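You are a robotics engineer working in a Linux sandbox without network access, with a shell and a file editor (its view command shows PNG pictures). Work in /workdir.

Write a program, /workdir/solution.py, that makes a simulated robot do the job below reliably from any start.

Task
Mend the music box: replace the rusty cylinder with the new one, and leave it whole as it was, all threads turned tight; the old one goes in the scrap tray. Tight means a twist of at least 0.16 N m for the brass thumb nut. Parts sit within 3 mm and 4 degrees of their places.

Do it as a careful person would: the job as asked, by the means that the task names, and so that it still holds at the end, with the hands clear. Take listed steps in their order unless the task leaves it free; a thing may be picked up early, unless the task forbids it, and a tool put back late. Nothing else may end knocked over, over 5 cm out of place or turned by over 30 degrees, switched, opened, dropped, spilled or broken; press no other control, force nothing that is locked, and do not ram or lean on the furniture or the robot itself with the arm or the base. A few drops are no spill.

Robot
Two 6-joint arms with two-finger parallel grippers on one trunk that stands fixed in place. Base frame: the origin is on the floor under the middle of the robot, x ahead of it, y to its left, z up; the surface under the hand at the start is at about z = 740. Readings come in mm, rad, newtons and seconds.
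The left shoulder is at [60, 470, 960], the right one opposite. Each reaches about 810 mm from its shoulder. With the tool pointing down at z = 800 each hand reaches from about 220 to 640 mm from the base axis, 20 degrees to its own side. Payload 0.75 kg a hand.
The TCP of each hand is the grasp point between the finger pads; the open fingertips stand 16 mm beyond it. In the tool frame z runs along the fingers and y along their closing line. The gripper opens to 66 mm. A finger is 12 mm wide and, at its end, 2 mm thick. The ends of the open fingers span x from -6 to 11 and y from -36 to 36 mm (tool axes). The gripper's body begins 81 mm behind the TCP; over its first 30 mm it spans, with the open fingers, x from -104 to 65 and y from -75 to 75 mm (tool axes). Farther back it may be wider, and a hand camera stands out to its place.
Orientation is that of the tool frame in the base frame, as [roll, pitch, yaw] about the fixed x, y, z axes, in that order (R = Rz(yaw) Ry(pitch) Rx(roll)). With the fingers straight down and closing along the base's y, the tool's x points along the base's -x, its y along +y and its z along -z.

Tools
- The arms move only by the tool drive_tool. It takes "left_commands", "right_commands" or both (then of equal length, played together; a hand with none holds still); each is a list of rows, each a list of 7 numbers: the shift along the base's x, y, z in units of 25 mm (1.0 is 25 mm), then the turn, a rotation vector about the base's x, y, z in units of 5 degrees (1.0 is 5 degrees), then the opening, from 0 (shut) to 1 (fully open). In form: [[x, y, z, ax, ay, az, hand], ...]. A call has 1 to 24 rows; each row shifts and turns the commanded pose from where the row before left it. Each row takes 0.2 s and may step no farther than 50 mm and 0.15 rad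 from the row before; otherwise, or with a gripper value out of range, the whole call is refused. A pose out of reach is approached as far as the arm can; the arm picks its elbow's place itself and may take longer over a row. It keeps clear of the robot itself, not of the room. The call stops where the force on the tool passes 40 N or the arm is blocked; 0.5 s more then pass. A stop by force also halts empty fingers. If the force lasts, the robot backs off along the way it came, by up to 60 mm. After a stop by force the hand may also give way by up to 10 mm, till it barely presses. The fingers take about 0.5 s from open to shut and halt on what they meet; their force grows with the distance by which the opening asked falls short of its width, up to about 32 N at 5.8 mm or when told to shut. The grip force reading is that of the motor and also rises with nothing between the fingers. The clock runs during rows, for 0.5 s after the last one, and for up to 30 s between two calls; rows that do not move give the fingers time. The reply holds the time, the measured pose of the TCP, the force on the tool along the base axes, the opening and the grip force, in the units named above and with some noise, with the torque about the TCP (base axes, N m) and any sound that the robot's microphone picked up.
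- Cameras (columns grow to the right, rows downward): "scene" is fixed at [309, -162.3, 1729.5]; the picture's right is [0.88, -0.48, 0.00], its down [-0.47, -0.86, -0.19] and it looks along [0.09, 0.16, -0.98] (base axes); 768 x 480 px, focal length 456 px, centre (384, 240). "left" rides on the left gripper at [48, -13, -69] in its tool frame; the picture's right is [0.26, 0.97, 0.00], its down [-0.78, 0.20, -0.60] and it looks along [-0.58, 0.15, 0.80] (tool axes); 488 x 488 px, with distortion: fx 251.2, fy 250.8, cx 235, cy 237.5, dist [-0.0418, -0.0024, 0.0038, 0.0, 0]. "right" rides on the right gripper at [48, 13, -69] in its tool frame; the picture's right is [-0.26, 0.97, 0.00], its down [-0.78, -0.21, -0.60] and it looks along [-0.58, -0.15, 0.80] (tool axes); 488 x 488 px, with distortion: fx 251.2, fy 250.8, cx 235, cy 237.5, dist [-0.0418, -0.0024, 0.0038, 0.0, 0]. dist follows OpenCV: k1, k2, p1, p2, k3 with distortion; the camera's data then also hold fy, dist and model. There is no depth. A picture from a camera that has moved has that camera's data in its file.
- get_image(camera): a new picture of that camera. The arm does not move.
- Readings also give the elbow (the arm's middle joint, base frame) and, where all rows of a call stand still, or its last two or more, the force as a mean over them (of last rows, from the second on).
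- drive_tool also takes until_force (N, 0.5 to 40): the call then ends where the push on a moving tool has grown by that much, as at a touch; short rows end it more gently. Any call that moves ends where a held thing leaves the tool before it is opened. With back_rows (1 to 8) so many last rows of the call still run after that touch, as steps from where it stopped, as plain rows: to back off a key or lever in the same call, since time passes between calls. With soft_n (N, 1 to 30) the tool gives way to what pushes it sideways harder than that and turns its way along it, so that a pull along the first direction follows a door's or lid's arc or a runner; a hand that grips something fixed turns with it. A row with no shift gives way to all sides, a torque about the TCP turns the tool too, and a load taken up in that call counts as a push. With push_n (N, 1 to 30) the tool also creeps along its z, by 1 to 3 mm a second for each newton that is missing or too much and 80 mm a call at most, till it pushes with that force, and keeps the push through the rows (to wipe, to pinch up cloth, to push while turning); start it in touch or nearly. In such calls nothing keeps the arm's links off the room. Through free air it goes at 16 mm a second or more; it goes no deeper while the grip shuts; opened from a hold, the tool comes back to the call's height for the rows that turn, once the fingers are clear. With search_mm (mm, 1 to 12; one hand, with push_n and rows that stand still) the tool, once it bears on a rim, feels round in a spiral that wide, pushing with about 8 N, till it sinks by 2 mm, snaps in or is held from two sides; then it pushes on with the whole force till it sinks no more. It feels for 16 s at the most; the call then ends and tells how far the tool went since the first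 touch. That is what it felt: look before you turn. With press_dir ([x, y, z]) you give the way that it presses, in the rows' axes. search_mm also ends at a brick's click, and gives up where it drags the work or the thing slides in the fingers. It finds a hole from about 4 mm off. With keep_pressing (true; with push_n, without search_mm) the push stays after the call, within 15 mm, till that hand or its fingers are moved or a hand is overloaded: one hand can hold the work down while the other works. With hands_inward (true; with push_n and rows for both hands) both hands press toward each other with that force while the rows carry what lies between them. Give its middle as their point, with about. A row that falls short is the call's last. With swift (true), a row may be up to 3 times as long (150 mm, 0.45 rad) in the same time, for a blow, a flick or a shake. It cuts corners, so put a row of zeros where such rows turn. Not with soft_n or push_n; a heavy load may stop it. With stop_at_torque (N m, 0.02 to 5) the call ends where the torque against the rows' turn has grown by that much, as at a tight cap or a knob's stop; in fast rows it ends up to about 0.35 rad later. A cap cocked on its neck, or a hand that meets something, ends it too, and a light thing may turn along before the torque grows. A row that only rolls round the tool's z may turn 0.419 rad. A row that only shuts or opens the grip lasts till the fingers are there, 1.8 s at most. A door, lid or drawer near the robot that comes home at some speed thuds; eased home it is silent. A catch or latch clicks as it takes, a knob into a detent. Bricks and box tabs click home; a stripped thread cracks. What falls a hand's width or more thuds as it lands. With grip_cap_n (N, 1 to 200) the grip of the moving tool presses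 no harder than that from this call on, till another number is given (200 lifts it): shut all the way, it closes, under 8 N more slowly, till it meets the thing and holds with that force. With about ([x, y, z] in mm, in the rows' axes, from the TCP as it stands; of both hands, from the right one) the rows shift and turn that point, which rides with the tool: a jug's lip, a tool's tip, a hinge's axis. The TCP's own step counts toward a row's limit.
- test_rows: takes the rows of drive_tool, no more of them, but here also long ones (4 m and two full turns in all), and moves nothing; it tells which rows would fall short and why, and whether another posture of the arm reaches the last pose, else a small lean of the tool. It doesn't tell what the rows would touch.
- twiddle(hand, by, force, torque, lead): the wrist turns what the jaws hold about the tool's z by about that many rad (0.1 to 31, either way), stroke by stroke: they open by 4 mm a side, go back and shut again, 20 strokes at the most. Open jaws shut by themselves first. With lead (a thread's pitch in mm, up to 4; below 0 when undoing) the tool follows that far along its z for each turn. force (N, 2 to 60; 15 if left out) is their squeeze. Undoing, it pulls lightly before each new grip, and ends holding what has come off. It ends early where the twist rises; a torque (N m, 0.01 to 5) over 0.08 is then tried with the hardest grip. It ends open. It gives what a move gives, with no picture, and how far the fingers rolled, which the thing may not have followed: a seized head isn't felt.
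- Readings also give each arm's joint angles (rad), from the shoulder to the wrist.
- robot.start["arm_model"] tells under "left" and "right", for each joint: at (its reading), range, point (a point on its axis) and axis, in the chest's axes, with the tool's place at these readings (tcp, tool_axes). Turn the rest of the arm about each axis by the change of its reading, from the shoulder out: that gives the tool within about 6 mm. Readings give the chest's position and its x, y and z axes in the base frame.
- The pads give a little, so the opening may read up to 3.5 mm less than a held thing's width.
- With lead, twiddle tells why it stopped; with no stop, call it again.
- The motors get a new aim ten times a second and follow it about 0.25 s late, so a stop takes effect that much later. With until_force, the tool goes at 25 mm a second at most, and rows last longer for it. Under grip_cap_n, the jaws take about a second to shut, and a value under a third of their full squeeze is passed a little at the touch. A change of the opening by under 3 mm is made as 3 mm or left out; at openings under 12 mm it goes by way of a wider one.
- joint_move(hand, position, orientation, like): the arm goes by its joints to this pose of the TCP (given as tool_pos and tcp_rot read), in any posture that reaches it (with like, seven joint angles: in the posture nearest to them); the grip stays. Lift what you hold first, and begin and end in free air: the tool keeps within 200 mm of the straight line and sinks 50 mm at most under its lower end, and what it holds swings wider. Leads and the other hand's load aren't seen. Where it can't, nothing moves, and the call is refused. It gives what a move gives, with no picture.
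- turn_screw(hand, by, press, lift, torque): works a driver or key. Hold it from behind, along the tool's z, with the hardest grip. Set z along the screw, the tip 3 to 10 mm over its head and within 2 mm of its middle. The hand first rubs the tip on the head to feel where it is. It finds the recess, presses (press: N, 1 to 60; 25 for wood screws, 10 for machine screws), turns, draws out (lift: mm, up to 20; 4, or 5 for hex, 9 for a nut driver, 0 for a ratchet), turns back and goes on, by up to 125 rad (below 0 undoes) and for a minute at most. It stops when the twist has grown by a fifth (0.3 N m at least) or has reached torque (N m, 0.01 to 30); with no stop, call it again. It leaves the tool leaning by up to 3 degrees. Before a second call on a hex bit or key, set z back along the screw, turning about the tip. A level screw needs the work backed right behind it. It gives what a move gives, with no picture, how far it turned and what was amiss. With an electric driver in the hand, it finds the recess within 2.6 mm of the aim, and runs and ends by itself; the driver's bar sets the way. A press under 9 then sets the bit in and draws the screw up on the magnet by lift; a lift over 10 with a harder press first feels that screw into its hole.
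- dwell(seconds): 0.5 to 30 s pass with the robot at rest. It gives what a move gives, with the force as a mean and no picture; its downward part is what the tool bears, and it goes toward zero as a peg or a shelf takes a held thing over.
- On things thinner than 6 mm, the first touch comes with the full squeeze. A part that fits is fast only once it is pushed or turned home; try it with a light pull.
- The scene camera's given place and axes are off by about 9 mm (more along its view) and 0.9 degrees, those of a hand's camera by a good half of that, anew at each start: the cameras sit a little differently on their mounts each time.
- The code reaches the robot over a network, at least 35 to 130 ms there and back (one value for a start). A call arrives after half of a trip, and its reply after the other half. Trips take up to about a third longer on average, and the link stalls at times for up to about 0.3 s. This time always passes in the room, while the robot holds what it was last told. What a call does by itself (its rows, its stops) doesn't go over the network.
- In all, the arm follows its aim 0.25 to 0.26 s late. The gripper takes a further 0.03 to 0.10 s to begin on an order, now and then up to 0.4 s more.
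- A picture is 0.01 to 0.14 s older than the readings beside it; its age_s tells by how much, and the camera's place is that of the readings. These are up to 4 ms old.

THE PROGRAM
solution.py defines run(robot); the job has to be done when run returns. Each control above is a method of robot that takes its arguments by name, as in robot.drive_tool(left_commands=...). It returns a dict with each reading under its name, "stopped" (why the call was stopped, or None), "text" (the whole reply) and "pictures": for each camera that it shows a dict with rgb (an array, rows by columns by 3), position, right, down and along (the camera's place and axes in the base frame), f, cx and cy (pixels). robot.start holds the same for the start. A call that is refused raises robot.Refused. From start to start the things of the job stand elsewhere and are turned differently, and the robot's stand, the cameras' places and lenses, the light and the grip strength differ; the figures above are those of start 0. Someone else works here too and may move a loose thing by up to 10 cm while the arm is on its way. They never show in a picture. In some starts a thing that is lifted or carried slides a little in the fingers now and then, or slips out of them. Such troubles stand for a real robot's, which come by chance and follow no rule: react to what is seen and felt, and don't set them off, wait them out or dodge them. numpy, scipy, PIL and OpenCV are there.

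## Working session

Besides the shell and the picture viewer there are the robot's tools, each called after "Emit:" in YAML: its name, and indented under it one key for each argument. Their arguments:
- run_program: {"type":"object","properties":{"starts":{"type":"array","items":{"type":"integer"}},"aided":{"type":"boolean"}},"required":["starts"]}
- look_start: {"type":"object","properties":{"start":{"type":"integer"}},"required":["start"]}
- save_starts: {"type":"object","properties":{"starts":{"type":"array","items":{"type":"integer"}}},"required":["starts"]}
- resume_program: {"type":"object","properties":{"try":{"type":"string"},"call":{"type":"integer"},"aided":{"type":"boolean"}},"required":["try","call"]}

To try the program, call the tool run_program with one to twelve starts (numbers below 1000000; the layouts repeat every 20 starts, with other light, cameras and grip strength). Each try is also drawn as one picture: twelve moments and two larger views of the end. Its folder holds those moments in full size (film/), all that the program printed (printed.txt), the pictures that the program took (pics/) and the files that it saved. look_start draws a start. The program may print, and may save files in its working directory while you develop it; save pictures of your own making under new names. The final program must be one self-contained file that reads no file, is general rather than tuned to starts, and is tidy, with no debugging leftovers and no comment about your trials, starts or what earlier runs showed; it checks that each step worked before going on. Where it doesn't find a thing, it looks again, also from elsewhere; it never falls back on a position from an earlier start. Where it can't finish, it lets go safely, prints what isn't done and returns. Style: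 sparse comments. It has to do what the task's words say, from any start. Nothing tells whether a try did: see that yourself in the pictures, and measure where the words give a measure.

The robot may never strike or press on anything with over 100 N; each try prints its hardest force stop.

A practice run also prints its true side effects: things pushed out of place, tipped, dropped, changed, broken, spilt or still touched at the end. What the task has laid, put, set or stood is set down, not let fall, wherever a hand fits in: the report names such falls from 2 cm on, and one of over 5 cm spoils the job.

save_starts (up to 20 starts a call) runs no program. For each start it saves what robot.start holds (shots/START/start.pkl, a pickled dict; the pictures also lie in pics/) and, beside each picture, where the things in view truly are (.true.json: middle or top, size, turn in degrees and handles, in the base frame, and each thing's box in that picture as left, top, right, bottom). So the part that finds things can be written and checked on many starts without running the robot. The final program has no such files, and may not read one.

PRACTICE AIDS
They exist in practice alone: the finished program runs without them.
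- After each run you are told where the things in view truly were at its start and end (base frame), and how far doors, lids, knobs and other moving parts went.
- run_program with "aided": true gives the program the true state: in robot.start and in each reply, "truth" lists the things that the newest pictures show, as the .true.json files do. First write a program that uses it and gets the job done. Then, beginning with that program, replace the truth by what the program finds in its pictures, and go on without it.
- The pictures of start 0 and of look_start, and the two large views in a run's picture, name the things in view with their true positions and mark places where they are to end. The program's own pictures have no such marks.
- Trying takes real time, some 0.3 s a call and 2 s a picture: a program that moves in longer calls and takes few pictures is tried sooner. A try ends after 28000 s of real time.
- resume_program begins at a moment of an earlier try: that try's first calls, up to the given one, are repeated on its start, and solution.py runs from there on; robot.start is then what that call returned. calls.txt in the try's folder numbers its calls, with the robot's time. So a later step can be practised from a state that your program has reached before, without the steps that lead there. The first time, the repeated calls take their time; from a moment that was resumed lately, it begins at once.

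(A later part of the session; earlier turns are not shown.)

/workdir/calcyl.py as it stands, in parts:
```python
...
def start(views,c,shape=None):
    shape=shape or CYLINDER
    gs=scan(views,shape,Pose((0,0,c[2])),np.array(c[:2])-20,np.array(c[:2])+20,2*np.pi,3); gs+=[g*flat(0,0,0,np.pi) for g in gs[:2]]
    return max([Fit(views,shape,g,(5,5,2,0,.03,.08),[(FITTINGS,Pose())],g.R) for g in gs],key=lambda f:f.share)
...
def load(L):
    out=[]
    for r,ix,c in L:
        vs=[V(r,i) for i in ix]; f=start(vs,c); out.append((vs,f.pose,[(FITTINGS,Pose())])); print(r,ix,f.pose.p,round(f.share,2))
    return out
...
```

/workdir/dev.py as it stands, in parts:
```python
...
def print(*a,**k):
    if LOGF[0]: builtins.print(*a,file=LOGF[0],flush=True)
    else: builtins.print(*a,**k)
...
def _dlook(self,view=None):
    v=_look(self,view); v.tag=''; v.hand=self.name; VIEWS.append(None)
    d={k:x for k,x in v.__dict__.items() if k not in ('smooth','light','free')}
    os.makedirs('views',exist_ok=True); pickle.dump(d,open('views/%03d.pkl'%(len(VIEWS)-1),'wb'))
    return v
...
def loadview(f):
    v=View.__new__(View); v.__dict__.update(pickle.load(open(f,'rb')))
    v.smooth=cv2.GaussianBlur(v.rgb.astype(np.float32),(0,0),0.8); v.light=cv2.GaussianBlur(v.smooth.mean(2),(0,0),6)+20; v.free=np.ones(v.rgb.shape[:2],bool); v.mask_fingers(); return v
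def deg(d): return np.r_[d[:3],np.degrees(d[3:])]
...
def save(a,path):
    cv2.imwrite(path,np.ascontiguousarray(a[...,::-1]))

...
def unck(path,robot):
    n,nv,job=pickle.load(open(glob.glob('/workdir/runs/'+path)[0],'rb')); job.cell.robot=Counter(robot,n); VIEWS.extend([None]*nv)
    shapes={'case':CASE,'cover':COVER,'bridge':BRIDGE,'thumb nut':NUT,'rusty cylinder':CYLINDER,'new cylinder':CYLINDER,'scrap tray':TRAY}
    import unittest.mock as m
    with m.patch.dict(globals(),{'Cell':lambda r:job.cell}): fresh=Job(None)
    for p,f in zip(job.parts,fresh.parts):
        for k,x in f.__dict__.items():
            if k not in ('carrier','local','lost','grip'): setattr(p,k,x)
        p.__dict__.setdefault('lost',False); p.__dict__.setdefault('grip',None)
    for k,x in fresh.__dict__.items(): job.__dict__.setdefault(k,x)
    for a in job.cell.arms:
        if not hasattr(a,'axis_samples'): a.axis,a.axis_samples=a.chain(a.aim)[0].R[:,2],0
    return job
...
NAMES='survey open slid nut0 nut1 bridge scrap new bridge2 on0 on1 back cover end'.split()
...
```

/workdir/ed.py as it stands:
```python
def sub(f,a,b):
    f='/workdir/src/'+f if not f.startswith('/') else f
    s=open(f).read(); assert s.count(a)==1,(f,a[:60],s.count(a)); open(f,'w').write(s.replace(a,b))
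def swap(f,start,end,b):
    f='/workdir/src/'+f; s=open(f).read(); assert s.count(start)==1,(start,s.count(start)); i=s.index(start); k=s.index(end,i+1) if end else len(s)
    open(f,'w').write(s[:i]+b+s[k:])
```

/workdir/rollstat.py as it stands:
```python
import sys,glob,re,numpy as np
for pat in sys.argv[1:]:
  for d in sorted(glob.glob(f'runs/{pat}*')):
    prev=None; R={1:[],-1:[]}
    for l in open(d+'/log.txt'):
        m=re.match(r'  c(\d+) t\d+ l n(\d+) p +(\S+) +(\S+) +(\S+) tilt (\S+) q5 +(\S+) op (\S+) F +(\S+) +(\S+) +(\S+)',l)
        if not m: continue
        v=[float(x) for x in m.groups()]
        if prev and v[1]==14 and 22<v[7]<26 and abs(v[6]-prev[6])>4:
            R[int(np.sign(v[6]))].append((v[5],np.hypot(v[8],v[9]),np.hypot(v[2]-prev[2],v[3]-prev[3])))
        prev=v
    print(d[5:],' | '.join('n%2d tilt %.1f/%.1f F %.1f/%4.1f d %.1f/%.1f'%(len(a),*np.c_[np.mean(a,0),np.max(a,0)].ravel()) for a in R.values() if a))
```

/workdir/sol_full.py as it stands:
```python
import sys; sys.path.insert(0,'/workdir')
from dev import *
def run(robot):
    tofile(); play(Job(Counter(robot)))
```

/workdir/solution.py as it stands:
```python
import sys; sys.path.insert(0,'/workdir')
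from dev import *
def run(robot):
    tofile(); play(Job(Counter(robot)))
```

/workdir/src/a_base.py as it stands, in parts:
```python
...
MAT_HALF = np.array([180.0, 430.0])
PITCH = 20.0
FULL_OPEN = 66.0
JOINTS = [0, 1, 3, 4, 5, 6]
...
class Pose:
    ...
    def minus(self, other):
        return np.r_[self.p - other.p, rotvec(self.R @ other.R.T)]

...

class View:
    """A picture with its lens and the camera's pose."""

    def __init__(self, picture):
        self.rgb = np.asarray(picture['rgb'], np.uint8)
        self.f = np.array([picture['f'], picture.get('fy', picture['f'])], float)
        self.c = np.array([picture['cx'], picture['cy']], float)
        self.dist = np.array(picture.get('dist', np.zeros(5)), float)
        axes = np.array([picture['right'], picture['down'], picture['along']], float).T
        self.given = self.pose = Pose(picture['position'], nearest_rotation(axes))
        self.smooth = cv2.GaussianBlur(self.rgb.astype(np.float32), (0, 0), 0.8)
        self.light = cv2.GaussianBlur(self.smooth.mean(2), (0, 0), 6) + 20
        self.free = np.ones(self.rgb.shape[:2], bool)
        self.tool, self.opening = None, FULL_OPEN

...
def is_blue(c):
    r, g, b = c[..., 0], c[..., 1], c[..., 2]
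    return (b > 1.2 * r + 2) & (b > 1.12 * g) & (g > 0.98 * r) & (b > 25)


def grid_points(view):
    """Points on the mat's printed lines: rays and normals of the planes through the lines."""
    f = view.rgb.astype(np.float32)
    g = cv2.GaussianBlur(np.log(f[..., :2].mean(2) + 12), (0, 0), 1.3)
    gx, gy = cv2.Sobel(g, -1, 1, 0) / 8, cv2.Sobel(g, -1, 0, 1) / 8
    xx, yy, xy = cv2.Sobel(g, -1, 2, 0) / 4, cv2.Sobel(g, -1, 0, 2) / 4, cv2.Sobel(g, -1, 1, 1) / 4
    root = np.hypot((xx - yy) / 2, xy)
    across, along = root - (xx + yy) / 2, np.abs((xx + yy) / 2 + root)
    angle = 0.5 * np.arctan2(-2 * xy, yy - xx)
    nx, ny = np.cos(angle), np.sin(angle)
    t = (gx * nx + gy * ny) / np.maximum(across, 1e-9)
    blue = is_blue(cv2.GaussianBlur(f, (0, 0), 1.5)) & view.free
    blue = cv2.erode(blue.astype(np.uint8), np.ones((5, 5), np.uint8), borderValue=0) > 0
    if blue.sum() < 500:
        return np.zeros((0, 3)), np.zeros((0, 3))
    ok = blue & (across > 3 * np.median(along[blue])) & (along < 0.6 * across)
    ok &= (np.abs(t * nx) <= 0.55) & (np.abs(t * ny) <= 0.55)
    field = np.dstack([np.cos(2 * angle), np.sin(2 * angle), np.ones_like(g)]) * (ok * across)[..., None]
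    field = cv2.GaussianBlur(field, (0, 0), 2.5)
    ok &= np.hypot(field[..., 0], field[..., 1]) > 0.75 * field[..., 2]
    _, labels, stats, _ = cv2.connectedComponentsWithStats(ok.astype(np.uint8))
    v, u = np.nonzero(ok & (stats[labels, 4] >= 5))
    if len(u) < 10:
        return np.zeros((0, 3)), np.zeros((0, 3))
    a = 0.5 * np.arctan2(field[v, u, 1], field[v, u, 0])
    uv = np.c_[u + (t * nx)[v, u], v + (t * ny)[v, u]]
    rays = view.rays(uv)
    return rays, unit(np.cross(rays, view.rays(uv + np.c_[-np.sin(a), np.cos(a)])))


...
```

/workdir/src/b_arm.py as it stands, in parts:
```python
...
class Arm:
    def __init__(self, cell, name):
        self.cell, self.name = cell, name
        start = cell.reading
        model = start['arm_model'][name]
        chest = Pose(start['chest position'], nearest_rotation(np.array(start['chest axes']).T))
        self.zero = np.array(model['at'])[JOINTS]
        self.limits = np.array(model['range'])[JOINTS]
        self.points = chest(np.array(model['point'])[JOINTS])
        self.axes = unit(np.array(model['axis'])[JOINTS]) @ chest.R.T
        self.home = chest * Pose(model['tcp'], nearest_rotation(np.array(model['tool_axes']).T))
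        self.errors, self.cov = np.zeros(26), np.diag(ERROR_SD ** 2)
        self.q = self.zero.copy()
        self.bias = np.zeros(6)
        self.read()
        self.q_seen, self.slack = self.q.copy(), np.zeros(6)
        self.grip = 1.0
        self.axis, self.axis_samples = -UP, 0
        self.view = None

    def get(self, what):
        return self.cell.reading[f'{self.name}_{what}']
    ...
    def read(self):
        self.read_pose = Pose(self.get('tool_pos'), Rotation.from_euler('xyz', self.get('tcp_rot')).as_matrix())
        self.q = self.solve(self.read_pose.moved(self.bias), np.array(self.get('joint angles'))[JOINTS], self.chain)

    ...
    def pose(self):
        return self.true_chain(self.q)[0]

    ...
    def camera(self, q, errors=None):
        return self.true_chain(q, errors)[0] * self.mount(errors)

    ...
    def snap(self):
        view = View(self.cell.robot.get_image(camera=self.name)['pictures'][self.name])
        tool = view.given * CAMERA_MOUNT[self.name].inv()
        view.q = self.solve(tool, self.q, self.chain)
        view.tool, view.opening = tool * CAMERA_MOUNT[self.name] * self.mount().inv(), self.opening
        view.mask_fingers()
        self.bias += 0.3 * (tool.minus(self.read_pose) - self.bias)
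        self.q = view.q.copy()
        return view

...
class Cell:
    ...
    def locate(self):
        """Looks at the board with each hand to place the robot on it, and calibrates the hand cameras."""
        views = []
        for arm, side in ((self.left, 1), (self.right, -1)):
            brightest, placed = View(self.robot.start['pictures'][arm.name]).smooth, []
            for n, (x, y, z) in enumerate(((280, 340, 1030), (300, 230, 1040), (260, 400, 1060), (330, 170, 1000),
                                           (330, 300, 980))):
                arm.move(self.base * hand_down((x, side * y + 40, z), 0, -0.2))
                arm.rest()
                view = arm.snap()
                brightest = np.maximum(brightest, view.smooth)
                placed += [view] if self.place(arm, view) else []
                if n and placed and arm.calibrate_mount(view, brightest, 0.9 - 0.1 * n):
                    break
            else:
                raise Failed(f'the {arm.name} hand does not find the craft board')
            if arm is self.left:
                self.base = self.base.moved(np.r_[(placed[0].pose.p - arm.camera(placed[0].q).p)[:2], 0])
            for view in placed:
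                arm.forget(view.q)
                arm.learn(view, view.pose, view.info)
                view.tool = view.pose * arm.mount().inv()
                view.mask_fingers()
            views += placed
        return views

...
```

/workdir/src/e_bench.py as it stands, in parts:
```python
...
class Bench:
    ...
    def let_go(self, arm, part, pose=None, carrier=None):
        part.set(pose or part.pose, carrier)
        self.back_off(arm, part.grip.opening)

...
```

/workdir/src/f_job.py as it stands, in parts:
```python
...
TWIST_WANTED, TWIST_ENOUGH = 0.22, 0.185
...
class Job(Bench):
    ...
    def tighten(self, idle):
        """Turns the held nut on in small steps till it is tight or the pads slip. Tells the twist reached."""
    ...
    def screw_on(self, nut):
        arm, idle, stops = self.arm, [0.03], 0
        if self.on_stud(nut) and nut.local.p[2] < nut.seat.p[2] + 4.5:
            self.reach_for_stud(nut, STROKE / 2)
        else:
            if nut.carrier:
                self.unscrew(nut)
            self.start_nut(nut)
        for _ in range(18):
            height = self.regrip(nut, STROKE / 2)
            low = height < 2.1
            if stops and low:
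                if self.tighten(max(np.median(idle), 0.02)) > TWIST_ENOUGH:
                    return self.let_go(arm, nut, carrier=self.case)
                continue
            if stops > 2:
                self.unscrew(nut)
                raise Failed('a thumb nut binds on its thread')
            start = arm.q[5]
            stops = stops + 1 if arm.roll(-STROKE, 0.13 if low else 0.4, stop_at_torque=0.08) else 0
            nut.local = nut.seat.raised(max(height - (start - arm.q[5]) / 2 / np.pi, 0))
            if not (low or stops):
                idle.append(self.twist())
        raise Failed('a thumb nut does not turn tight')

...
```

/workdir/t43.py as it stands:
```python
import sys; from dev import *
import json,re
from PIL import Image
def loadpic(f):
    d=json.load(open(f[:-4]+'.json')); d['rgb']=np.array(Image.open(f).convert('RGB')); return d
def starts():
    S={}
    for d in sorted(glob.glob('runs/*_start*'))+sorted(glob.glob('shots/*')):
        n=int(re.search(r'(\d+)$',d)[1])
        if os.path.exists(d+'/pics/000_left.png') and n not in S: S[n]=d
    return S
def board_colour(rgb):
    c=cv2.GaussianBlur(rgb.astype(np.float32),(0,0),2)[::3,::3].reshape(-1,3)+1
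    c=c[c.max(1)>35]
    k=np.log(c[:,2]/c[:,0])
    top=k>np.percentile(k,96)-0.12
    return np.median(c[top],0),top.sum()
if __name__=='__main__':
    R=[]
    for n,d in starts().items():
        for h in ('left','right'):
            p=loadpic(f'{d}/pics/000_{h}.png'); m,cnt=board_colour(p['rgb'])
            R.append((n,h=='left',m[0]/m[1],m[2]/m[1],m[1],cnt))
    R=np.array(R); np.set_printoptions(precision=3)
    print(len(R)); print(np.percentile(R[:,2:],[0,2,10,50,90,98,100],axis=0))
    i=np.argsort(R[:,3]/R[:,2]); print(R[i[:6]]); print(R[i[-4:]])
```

```bash
cd /workdir; python3 - <<'E'
from ed import *
sub('a_base.py',"""PITCH = 20.0
""","""MAT_COLOUR = np.array([0.88, 1.0, 1.3])
PITCH = 20.0
""")
sub('a_base.py','''class View:
    """A picture with its lens and the camera's pose."""

    def __init__(self, picture):
        self.rgb = np.asarray(picture['rgb'], np.uint8)
''','''def white_balance(picture):
    """Gains that undo a camera's colour cast, going by the bluest stretch of the picture: the board."""
    c = cv2.GaussianBlur(np.asarray(picture['rgb'], np.float32), (0, 0), 2).reshape(-1, 3) + 1
    c = c[c.max(1) > 0.35 * c.mean()]
    blueness = np.log(c[:, 2] / c[:, 0])
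    board = np.median(c[blueness > np.percentile(blueness, 96) - 0.12], axis=0)
    return np.clip(MAT_COLOUR * board[1] / board, 0.7, 1.4)


class View:
    """A picture with its lens and the camera's pose."""

    def __init__(self, picture, gains):
        self.rgb = np.minimum(gains * picture['rgb'], 255).astype(np.float32)
''')
sub('a_base.py',"self.smooth = cv2.GaussianBlur(self.rgb.astype(np.float32), (0, 0), 0.8)","self.smooth = cv2.GaussianBlur(self.rgb, (0, 0), 0.8)")
sub('a_base.py',"""    f = view.rgb.astype(np.float32)
    g = cv2.GaussianBlur(np.log(f[..., :2].mean(2) + 12), (0, 0), 1.3)""","""    g = cv2.GaussianBlur(np.log(view.rgb[..., :2].mean(2) + 12), (0, 0), 1.3)""")
sub('a_base.py',"is_blue(cv2.GaussianBlur(f, (0, 0), 1.5))","is_blue(cv2.GaussianBlur(view.rgb, (0, 0), 1.5))")
sub('b_arm.py',"""        self.view = None

    def get""","""        self.gains = white_balance(start['pictures'][name])
        self.view = View(start['pictures'][name], self.gains)

    def get""")
sub('b_arm.py',"['pictures'][self.name])\n        tool =","['pictures'][self.name], self.gains)\n        tool =")
sub('b_arm.py',"brightest, placed = View(self.robot.start['pictures'][arm.name]).smooth, []","brightest, placed = arm.view.smooth, []")
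s=open('dev.py').read()
s=s.replace("if k not in ('smooth','light','free')}\n","if k not in ('smooth','light','free')}; d['rgb']=np.round(d['rgb']).astype(np.uint8)\n")
s=s.replace("v.smooth=cv2.GaussianBlur(v.rgb.astype(np.float32)","v.rgb=v.rgb.astype(np.float32); v.smooth=cv2.GaussianBlur(v.rgb.astype(np.float32)")
s=s.replace("        if not hasattr(a,'axis_samples')","        if not hasattr(a,'gains'): a.gains=np.ones(3)\n        if not hasattr(a,'axis_samples')")
s=s.replace("cv2.imwrite(path,np.ascontiguousarray(a[...,::-1]))","cv2.imwrite(path,np.ascontiguousarray(a[...,::-1]).astype(np.uint8))")
open('dev.py','w').write(s)
E
grep -n "\.view\b" src/*.py
cat > t46.py <<'E'
from t43 import *
R=[];S=starts()
for n,d in S.items():
    for h in ('left','right'):
        p=loadpic(f'{d}/pics/000_{h}.png'); g=white_balance(p); v=View(p,g); m,_=board_colour(p['rgb'])
        R.append((n,h=='left',g[0],g[2],np.abs(g*m/m[1]-MAT_COLOUR).max(),len(grid_points(v)[0])))
R=np.array(R); print(np.percentile(R[:,2:],[0,2,50,98,100],axis=0)); print(R[np.argsort(R[:,5])[:4]])
E
python3 t46.py
```

```text
src/b_arm.py:37:        self.view = View(start['pictures'][name], self.gains)
src/b_arm.py:276:        self.view = view
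src/b_arm.py:345:            brightest, placed = arm.view.smooth, []
src/c_sight.py:129:        self.view, self.points, self.uv = view, points[keep], uv[keep]
src/c_sight.py:143:        return ((self.view.project(pose(self.points)) - self.uv) * self.normals).sum(1)
src/f_job.py:106:        self.find(self.helper, self.new, np.array([-40, -230, MAT_Z]), 220, [self.helper.view])
src/f_job.py:288:        fit = self.fit(nut, [arm.view], nut.pose, (0.5, 0.5, 2.0, 0, 0, 0))
src/f_job.py:345:        self.track(arm, self.tray, view=arm.view)
[[   0.83    0.88    0.   1273.  ]
 [   0.93    0.93    0.   1641.4 ]
 [   1.      1.      0.   3106.  ]
 [   1.09    1.08    0.   4685.06]
 [   1.18    1.11    0.   5097.  ]]
[[  19.      1.      0.99    1.01    0.   1273.  ]
 [1110.      1.      0.92    1.06    0.   1380.  ]
 [1090.      1.      1.03    0.96    0.   1475.  ]
 [1050.      1.      0.97    1.03    0.   1510.  ]]
```

```bash
cd /workdir; python3 - <<'E'
from dev import *
for run in sorted(glob.glob('runs/056*')):
    out=[]
    for n in NAMES:
        f=f'{run}/ck_{n}.pkl'
        if os.path.exists(f):
            _,_,j=pickle.load(open(f,'rb')); d=j.case.pose.minus(j.home)
            out.append('%s %.0f/%.1f'%(n,np.linalg.norm(d[:2]),np.degrees(d[5])))
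    print(run[14:],' '.join(out))
E
python3 digest.py 056_start420 056_start431 056_start426| cut -c1-2500
```

```text
420 survey 0/0.0 open 0/0.0 slid 98/-0.1 nut0 99/0.3 nut1 102/-1.6 bridge 102/-1.6 scrap 102/-1.5 new 102/-1.6 bridge2 102/-1.6 on0 103/-1.3 on1 108/-6.8 back 2/-7.8 cover 2/-7.8 end 2/-7.8
421 survey 0/0.0 open 0/0.0 slid 75/-1.1 nut0 77/-1.0 nut1 82/-2.9 bridge 82/-2.9 scrap 82/-2.8 new 82/-3.0 bridge2 82/-2.9 on0 86/-0.9 on1 88/-0.5 back 6/0.3 cover 6/0.4 end 6/0.4
422 survey 0/0.0 open 0/0.0 slid 108/-0.7 nut0 109/-0.5 nut1 110/-0.3 bridge 110/-0.3 scrap 110/-0.2 new 110/-0.2 bridge2 110/-0.2 on0 111/0.0 on1 112/-0.5 back 2/0.2 cover 2/0.2 end 2/0.2
423 survey 0/0.0 open 0/0.0 slid 47/-0.0 nut0 49/-0.4 nut1 51/-0.0 bridge 51/-0.0 scrap 51/0.1 new 51/0.1 bridge2 51/0.0 on0 52/0.3 on1 56/-0.5 back 1/-0.3 cover 1/-0.3 end 1/-0.3
424 survey 0/0.0 open 0/0.0 slid 0/0.0 nut0 0/-0.1 nut1 11/-0.9 bridge 10/-0.8 scrap 10/-0.8 new 10/-0.8 bridge2 10/-0.8 on0 11/-0.6 on1 19/-3.8 back 1/-2.2 cover 1/-2.2 end 1/-2.2
425 survey 0/0.0 open 0/0.0 slid 0/0.0 nut0 2/0.4 nut1 6/-0.7 bridge 5/-0.7 scrap 6/-0.7 new 6/-0.7 bridge2 6/-0.7 on0 10/1.3 on1 20/-2.9 back 3/-2.2 cover 3/-2.1 end 3/-2.1
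426 survey 0/0.0 open 0/0.0 slid 60/0.5 nut0 61/0.0 nut1 64/1.0 bridge 64/1.0 scrap 64/1.1 new 64/1.1 bridge2 64/1.1 on0 65/1.3 on1 67/1.2 back 2/-0.2 cover 2/-0.3 end 2/-0.3
427 
428 survey 0/0.0 open 0/0.0 slid 90/0.3 nut0 96/-0.0 nut1 97/0.4 bridge 97/0.6 scrap 97/0.7 new 97/0.8 bridge2 97/0.8 on0 98/1.1 on1 99/1.5 back 1/-0.2 cover 2/-0.3 end 2/-0.3
429 survey 0/0.0 open 0/0.0 slid 157/-0.0 nut0 158/0.8 nut1 161/-1.0 bridge 161/-1.0 scrap 161/-1.0 new 161/-1.0 bridge2 161/-1.0 on0 164/0.8 on1 170/-4.5 back 4/0.1 cover 4/0.1 end 4/0.1
430 survey 0/0.0 open 0/0.0 slid 0/0.0 nut0 4/2.0 nut1 7/1.5 bridge 8/1.5 scrap 8/1.6 new 8/1.6 bridge2 8/1.5 on0 9/2.0 on1 11/1.4 back 11/1.4 cover 11/1.3 end 11/1.3
431 survey 0/0.0 open 0/0.0 slid 105/-0.0 nut0 111/3.2 nut1 116/0.3 bridge 116/0.4 scrap 116/0.4 new 116/0.4 bridge2 116/0.4 on0 118/1.2 on1 123/-2.3 back 3/0.0 cover 3/0.0 end 3/0.0
===== 056_start420
survey 40 FIND ex n337 0.66 t0  FIND ex n844 0.45 t0  FIND ex n1156 0.66 t0  | open 72 R | slid 125 R | nut0 237 R h0.4 h1.4 h2.4 h3.2 h4.1 h5.1 h5.9 h6.5 | nut1 368 R left-1.6 h0.4 left-1.8 h1.5 left-2.2 h2.4 h3.4 h4.5 h5.2 left-1.7 h6.1 h6.6 left-1.7 | bridge 399 R | scrap 473 R [v67 rusty cy s4 0.18 2 -2 0 -0 0 3] [v67 rusty cy s14 0.32 -18 15 0 0 0 3] FIND ex n935 0.52 t1  R left-1.6 [v76 rusty cy s4 0.22 -6 1 0 0 0 -2] [v76 rusty cy s14 0.43 20 5 0 -0 -0 -2] | new 558 R R | bridge2 599 R | on0 753 R h6.0 h5.4 h4.6 h3.9 h3.0 h2.3 h1.4 h1.1 tw0.275 g32.8 | on1 906 R left-1.7 h5.8 left-2.7 h5.1 left-2.0 h4.3 h3.5 h2.7 h2.1 h1.1 h0.9 tw0.228 g33.4 | back 990 R [v127 case s4 0.60 5 -4 0 0 0 -2] R | cover 1032 R [v144 cover s2 0.61 -0 -0 -6 -0 0 -1] | end 1033  | 
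===== 056_start431
survey 43 FIND ex n345 0.64 t0  FIND ex n947 0.48 t1  FIND ex n1223 0.61 t0  | open 73 R | slid 123 R | nut0 235 R h0.4 h1.3 h2.3 h3.2 h4.1 h5.0 h5.9 h6.6 [v45 thumb nu s2 0.21 -0 1 -2 0 0 0] [v45 thumb nu s8 0.21 -0 1 -2 0 0 0] | nut1 351 R h0.3 h1.5 h2.3 h3.2 h4.0 h4.9 h5.9 h6.6 [v57 thumb nu s2 0.24 -0 0 -2 0 0 0] [v57 thumb nu s8 0.24 -0 0 -2 0 0 0] | mishap1 369 R STOP c369 in row 7 (left hand): the held thing left the tool; the commanded pos ! mishap in bridge Failed('the bridge has slipped from the fingers') call 369 | bridge 464 FIND ex n1213 0.53 t108 ! found bridge [114.97 261.63 755.  ] tilt 108 R FIND ex n1273 0.56 t0  R | scrap 536 R [v83 rusty cy s4 0.21 1 -4 0 0 -0 -0] [v83 rusty cy s14 0.51 1 -10 0 0 -0 -1] R | new 630 R [v90 new cyli s4 0.23 0 3 0 -0 0 -7] [v90 new cyli s14 0.23 0 3 0 0 0 -7] FIND ex n910 0.49 t1  [v98 new cyli s14 0.45 1 -8 0 -0 0 -1] R left-2.3 | bridge2 686 R left13.3 | on0 837 R h6.0 h5.5 h4.7 h4.1 h3.2 h2.4 h1.6 h1.2 tw0.192 g32.5 | on1 987 R h6.0 left-2.0 h5.2 h4.4 h3.5 h2.5 h1.9 h1.1 h0.9 tw0.238 g32.9 | back 1046 R | cover 1087 R | end 1088  | 
===== 056_start426
survey 40 FIND ex n339 0.61 t0  FIND ex n955 0.46 t1  FIND ex n1200 0.59 t0  | mishap1 55 R STOP c55 in row 5 (left hand): the held thing left the tool; the commanded pos ! mishap in open Failed('the cover has slipped from the fingers') call 55 | open 100 FIND ex n1211 0.61 t0  R | slid 142 R | nut0 251 R left-2.0 h0.0 h0.9 h1.8 h2.7 h3.6 h4.5 h5.5 h6.1 | nut1 391 R h0.4 h1.2 h2.0 h2.9 h3.8 h4.7 h5.6 h6.4 | bridge 421 R | scrap 487 R [v69 rusty cy s4 0.49 -7 -4 0 -0 0 1] R | mishap2 505 R STOP c505 in row 1 (right hand): the held thing left the tool; the commanded po ! mishap in new Failed('the new cylinder has slipped from the fingers') call 505 | new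 596 FIND ex n917 0.45 t1  R R | bridge2 640 R | on0 773 R h5.9 h4.9 h4.1 h3.1 h2.2 h1.4 h0.7 h0.6 tw0.242 g33.2 | on1 916 R h6.0 h5.3 h4.4 h3.5 h2.8 h1.9 h1.2 h0.8 tw0.240 g33.4 | back 962 R | cover 1000 R | end 1001  | 
```

```bash
cd /workdir; cat > drift.py <<'E'
from dev import *
import sys
for pat in sys.argv[1:]:
  R=[]
  for run in sorted(glob.glob(f'runs/{pat}*')):
    P={}
    for n in NAMES:
        f=f'{run}/ck_{n}.pkl'
        if os.path.exists(f): P[n]=pickle.load(open(f,'rb'))[2].case.pose
    if 'on1' not in P or 'slid' not in P: continue
    R.append([x for a,b in (('slid','nut0'),('nut0','nut1'),('bridge2','on0'),('on0','on1')) for d in [P[b].minus(P[a])] for x in (np.linalg.norm(d[:2]),abs(np.degrees(d[5])))])
  print(pat,len(R),np.mean(R,0),np.max(R,0))
E
python3 drift.py 037 038 041 056; python3 rollstat.py 041; grep -n "checkpoint on0" runs/056_start420/log.txt; awk '/checkpoint on0/{f=1} /checkpoint on1/{f=0} f' runs/056_start420/log.txt | grep -E "^  c|height|fit v.* case" | sed -n '40,100p'
```

```text
037 5 [1.3  0.35 2.27 0.69 7.47 3.47 4.6  2.18] [ 2.31  0.76  6.79  2.72 11.8   4.7   8.7   4.33]
038 11 [2.04 0.71 2.35 0.6  4.86 1.81 2.83 0.93] [ 5.48  2.16  5.82  2.48 13.46  5.98  8.53  4.13]
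041 11 [1.63 0.36 2.14 0.4  4.6  1.33 2.85 1.15] [ 4.26  0.77  6.64  1.47 10.14  5.13 10.11  4.69]
056 11 [2.46 0.76 4.38 1.16 2.51 0.8  5.69 2.23] [ 6.36  3.21 10.5   2.87  4.92  2.04 10.82  5.54]
041_start404 n16 tilt 0.8/1.8 F 4.4/ 8.7 d 1.9/3.7 | n13 tilt 0.7/1.1 F 2.2/ 4.7 d 1.2/2.7
041_start405 n16 tilt 0.5/1.0 F 4.1/ 7.8 d 2.0/3.1 | n13 tilt 1.2/2.3 F 2.8/ 5.5 d 1.5/2.8
041_start406 n16 tilt 0.5/1.3 F 3.1/ 9.2 d 1.3/4.4 | n13 tilt 0.7/1.2 F 2.4/ 4.6 d 1.6/2.6
041_start407 n16 tilt 0.7/1.4 F 4.5/10.0 d 1.7/3.5 | n13 tilt 2.9/3.4 F 2.2/ 4.5 d 3.1/5.7
041_start408 n16 tilt 0.6/1.6 F 4.7/ 7.9 d 2.7/7.2 | n14 tilt 1.3/2.2 F 2.6/ 7.3 d 1.8/4.3
041_start409 n16 tilt 0.6/1.7 F 4.4/ 9.4 d 2.1/4.3 | n14 tilt 1.3/2.3 F 2.7/ 6.5 d 1.5/3.9
041_start410 n16 tilt 0.8/1.6 F 5.1/10.1 d 1.9/3.6 | n14 tilt 0.7/1.7 F 3.7/ 8.9 d 2.3/4.8
041_start411 n16 tilt 0.7/1.4 F 4.1/ 8.2 d 1.7/4.6
041_start412 n16 tilt 0.6/1.3 F 4.5/ 7.9 d 2.2/4.0 | n13 tilt 1.4/3.0 F 3.6/10.2 d 3.0/11.4
041_start413 n16 tilt 0.6/1.0 F 4.4/ 7.6 d 1.6/3.1 | n13 tilt 0.7/1.3 F 3.6/ 8.7 d 1.4/3.3
041_start414 n16 tilt 0.6/1.2 F 3.5/ 6.2 d 1.5/2.9 | n13 tilt 0.6/1.4 F 2.2/ 3.9 d 1.0/2.0
041_start415 n16 tilt 0.6/1.0 F 4.4/ 6.4 d 1.9/4.0 | n13 tilt 1.4/2.4 F 3.5/ 9.0 d 2.2/5.3
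1255:== checkpoint on0 call 753 t 1005.7
   fit v112 case     s1.5 share 0.57 n 392 d  -0.2  -0.2   0.0 |   0.0   0.0  -0.2
  c797 t1064 l n6 p   -7.3   90.0  865.7 tilt 0.1 q5  2.66 op 36.3 F   0.2  -1.2   1.4 Tz  0.02 
  c798 t1065 l n1 p   -7.4   90.0  860.9 tilt 0.4 q5  2.66 op 36.3 F  -0.6  -0.6   0.6 Tz  0.00 
  c799 t1066 l n1 p   -7.8   90.1  856.6 tilt 0.8 q5  2.66 op 36.3 F  -2.5   2.5   0.5 Tz  0.02 
  c800 t1066 l n1 p   -7.5   89.9  856.5 tilt 0.9 q5  2.66 op 24.6 F  -3.9   4.3   1.2 Tz  0.06 
height 5.821128824284983
  c801 t1071 l n14 p  -11.9   87.6  855.9 tilt 1.6 q5 -2.64 op 24.6 F  -5.6   5.2   8.0 Tz  0.01 
  c802 t1072 l n1 p  -11.9   87.6  855.9 tilt 1.6 q5 -2.64 op 24.6 F  -4.8   3.4   5.6 Tz  0.04 
  c803 t1072 l n1 p  -11.9   87.6  855.9 tilt 1.6 q5 -2.64 op 24.6 F  -3.9   2.8   5.0 Tz  0.03 
  c804 t1073 l n1 p   -8.5   85.9  855.9 tilt 0.6 q5 -2.64 op 36.6 F  -1.4  -0.2  -0.4 Tz  0.08 
  c805 t1075 l n5 p   -9.9   88.2  873.6 tilt 0.9 q5 -2.64 op 36.6 F  -1.0  -0.8  -1.9 Tz  0.03 
  c806 t1078 l n14 p   -6.5   86.8  879.6 tilt 0.4 q5  2.64 op 36.6 F   1.5  -1.5  -1.2 Tz -0.01 
   fit v113 case     s1.5 share 0.56 n 403 d  -1.5   0.2   0.0 |   0.0   0.0  -0.7
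  c808 t1081 l n6 p  -12.0   89.1  861.1 tilt 0.5 q5  2.65 op 36.6 F  -0.9   0.5   1.2 Tz -0.02 
  c809 t1082 l n1 p  -12.1   89.2  858.9 tilt 0.7 q5  2.65 op 36.6 F  -0.9   0.4   1.4 Tz -0.03 
  c810 t1082 l n1 p  -11.9   88.8  854.9 tilt 1.0 q5  2.65 op 36.6 F  -2.9   3.3  -0.2 Tz -0.02 
  c811 t1083 l n1 p  -10.6   89.4  855.0 tilt 0.9 q5  2.65 op 24.6 F  -3.3   4.0  -0.3 Tz  0.02 
height 5.074643427558598
  c812 t1088 l n14 p  -13.5   87.6  853.8 tilt 1.7 q5 -2.64 op 24.6 F  -3.8   1.9   7.9 Tz  0.05 
  c813 t1089 l n1 p  -13.4   87.6  853.8 tilt 1.6 q5 -2.64 op 24.6 F  -3.8   2.4   8.6 Tz  0.03 
  c814 t1090 l n1 p  -13.4   87.6  853.8 tilt 1.6 q5 -2.64 op 24.6 F  -2.5   2.9   7.5 Tz  0.09 
  c815 t1091 l n1 p  -12.1   87.3  853.9 tilt 1.4 q5 -2.64 op 36.6 F  -1.4   1.6   0.7 Tz  0.03 
  c816 t1092 l n5 p  -11.5   87.7  872.3 tilt 1.2 q5 -2.64 op 36.6 F   0.3   0.7  -2.7 Tz -0.03 
  c817 t1096 l n14 p   -8.6   86.5  877.4 tilt 0.4 q5  2.64 op 36.6 F   2.9  -2.6  -0.9 Tz -0.05 
   fit v114 case     s1.5 share 0.57 n 398 d  -1.1  -0.0   0.0 |   0.0   0.0  -0.5
  c819 t1098 l n5 p  -12.0   89.6  863.8 tilt 0.4 q5  2.65 op 36.6 F   0.4  -0.1   1.1 Tz -0.02 
  c820 t1099 l n1 p  -12.1   89.5  859.0 tilt 0.7 q5  2.65 op 36.6 F   0.0   0.1   0.4 Tz -0.05 
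  c821 t1100 l n1 p  -12.9   90.2  854.8 tilt 1.1 q5  2.65 op 36.6 F  -2.4   3.5   0.2 Tz -0.02 
  c822 t1101 l n1 p  -12.4   90.2  854.8 tilt 1.1 q5  2.65 op 24.6 F  -3.6   4.5   0.5 Tz  0.00 
height 4.317714183666325
  c823 t1106 l n14 p  -17.5   87.8  853.9 tilt 1.9 q5 -2.63 op 24.6 F  -4.1   4.2   8.8 Tz  0.04 
  c824 t1107 l n1 p  -17.5   87.8  853.9 tilt 1.9 q5 -2.63 op 24.6 F  -4.3   3.4   8.4 Tz  0.02 
  c825 t1107 l n1 p  -17.5   87.8  853.9 tilt 1.9 q5 -2.63 op 24.6 F  -3.2   3.6   8.6 Tz  0.03 
  c826 t1108 l n1 p  -14.0   87.8  853.9 tilt 1.1 q5 -2.64 op 36.6 F   0.7  -0.9  -0.2 Tz -0.01 
  c827 t1110 l n5 p  -14.1   89.7  871.6 tilt 1.2 q5 -2.64 op 36.6 F   1.0  -0.4  -2.6 Tz  0.00 
  c828 t1113 l n14 p  -11.6   88.0  877.2 tilt 0.8 q5  2.64 op 36.6 F   1.4  -1.6  -0.6 Tz  0.02 
   fit v115 case     s1.5 share 0.56 n 389 d  -2.2   0.1   0.0 |   0.0   0.0  -1.3
  c830 t1116 l n6 p  -17.6   89.4  859.1 tilt 0.5 q5  2.65 op 36.6 F   1.4  -0.3   1.6 Tz -0.01 
  c831 t1116 l n1 p  -18.1   90.1  855.3 tilt 0.9 q5  2.65 op 36.6 F  -1.2   2.5   0.8 Tz  0.00 
  c832 t1118 l n1 p  -16.2   90.8  855.1 tilt 0.9 q5  2.65 op 24.6 F  -1.2   2.2   2.6 Tz  0.06 
height 3.487263173143731
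  c833 t1123 l n14 p  -22.5   88.6  854.2 tilt 2.0 q5 -2.63 op 24.6 F  -5.8   6.1   8.9 Tz  0.03 
  c834 t1124 l n1 p  -22.5   88.7  854.2 tilt 2.0 q5 -2.63 op 24.6 F  -4.1   3.3   7.9 Tz  0.03 
  c835 t1125 l n1 p  -22.5   88.7  854.2 tilt 2.0 q5 -2.63 op 24.6 F  -4.5   3.4   6.9 Tz  0.03 
  c836 t1126 l n1 p  -18.1   87.4  854.0 tilt 1.1 q5 -2.64 op 36.6 F   0.9  -1.0   1.1 Tz  0.00 
  c837 t1128 l n5 p  -18.0   89.5  872.1 tilt 1.0 q5 -2.64 op 36.6 F   0.1  -0.2  -3.1 Tz  0.00 
  c838 t1131 l n14 p  -15.6   87.0  877.4 tilt 0.6 q5  2.64 op 36.6 F   3.7  -2.6  -0.7 Tz -0.02 
   fit v116 case     s1.5 share 0.54 n 378 d  -2.6   0.4   0.0 |   0.0   0.0  -1.4
  c840 t1133 l n6 p  -21.8   89.8  860.4 tilt 0.7 q5  2.65 op 36.6 F   0.5   0.3   2.8 Tz  0.01 
  c841 t1134 l n1 p  -22.4   89.5  856.5 tilt 1.0 q5  2.65 op 36.6 F  -0.6   1.3   0.8 Tz -0.06 
  c842 t1135 l n1 p  -20.3   87.0  856.7 tilt 0.2 q5  2.65 op 36.6 F   0.6  -1.0   1.0 Tz  0.00 
  c843 t1136 l n1 p  -19.7   86.7  855.7 tilt 0.2 q5  2.65 op 36.6 F   0.9  -1.3   0.4 Tz -0.03 
  c844 t1137 l n1 p  -19.2   87.1  855.5 tilt 0.3 q5  2.65 op 24.4 F   1.8  -1.7   5.4 Tz -0.04 
height 2.734493476173526
  c845 t1142 l n14 p  -18.9   87.2  854.7 tilt 0.4 q5 -2.63 op 24.4 F   1.3  -0.7   6.8 Tz -0.01 
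  c846 t1143 l n1 p  -19.0   87.3  854.7 tilt 0.4 q5 -2.63 op 24.4 F   1.3  -0.9   5.4 Tz  0.00 
  c847 t1143 l n1 p  -19.0   87.3  854.7 tilt 0.4 q5 -2.63 op 24.4 F   1.1  -2.7   3.9 Tz  0.00 
  c848 t1144 l n1 p  -19.2   87.3  854.6 tilt 0.4 q5 -2.64 op 36.3 F   0.3  -0.7   0.5 Tz -0.03 
  c849 t1146 l n5 p  -18.9   87.2  872.4 tilt 0.5 q5 -2.64 op 36.3 F  -1.0   0.1  -1.9 Tz  0.01 
  c850 t1150 l n14 p  -17.4   84.2  877.7 tilt 0.7 q5  2.65 op 36.3 F   2.8  -3.6  -0.7 Tz -0.01 
   fit v117 case     s1.5 share 0.57 n 364 d   0.0  -0.1   0.0 |   0.0   0.0  -0.1
```

```bash
cd /workdir; python3 - <<'E'
from ed import *
sub('f_job.py',"""        arm, idle, stops = self.arm, [0.03], 0
""","""        arm, idle, stops, least = self.arm, [0.03], 0, TWIST_WANTED
""")
sub('f_job.py',"""                if self.tighten(max(np.median(idle), 0.02)) > TWIST_ENOUGH:
                    return self.let_go(arm, nut, carrier=self.case)
                continue
""","""                if self.tighten(max(np.median(idle), 0.02)) > least:
                    return self.let_go(arm, nut, carrier=self.case)
                least = max(least - 0.02, TWIST_ENOUGH)
                continue
""")
E
cp sol_full.py solution.py
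```

```text
(no output)
```

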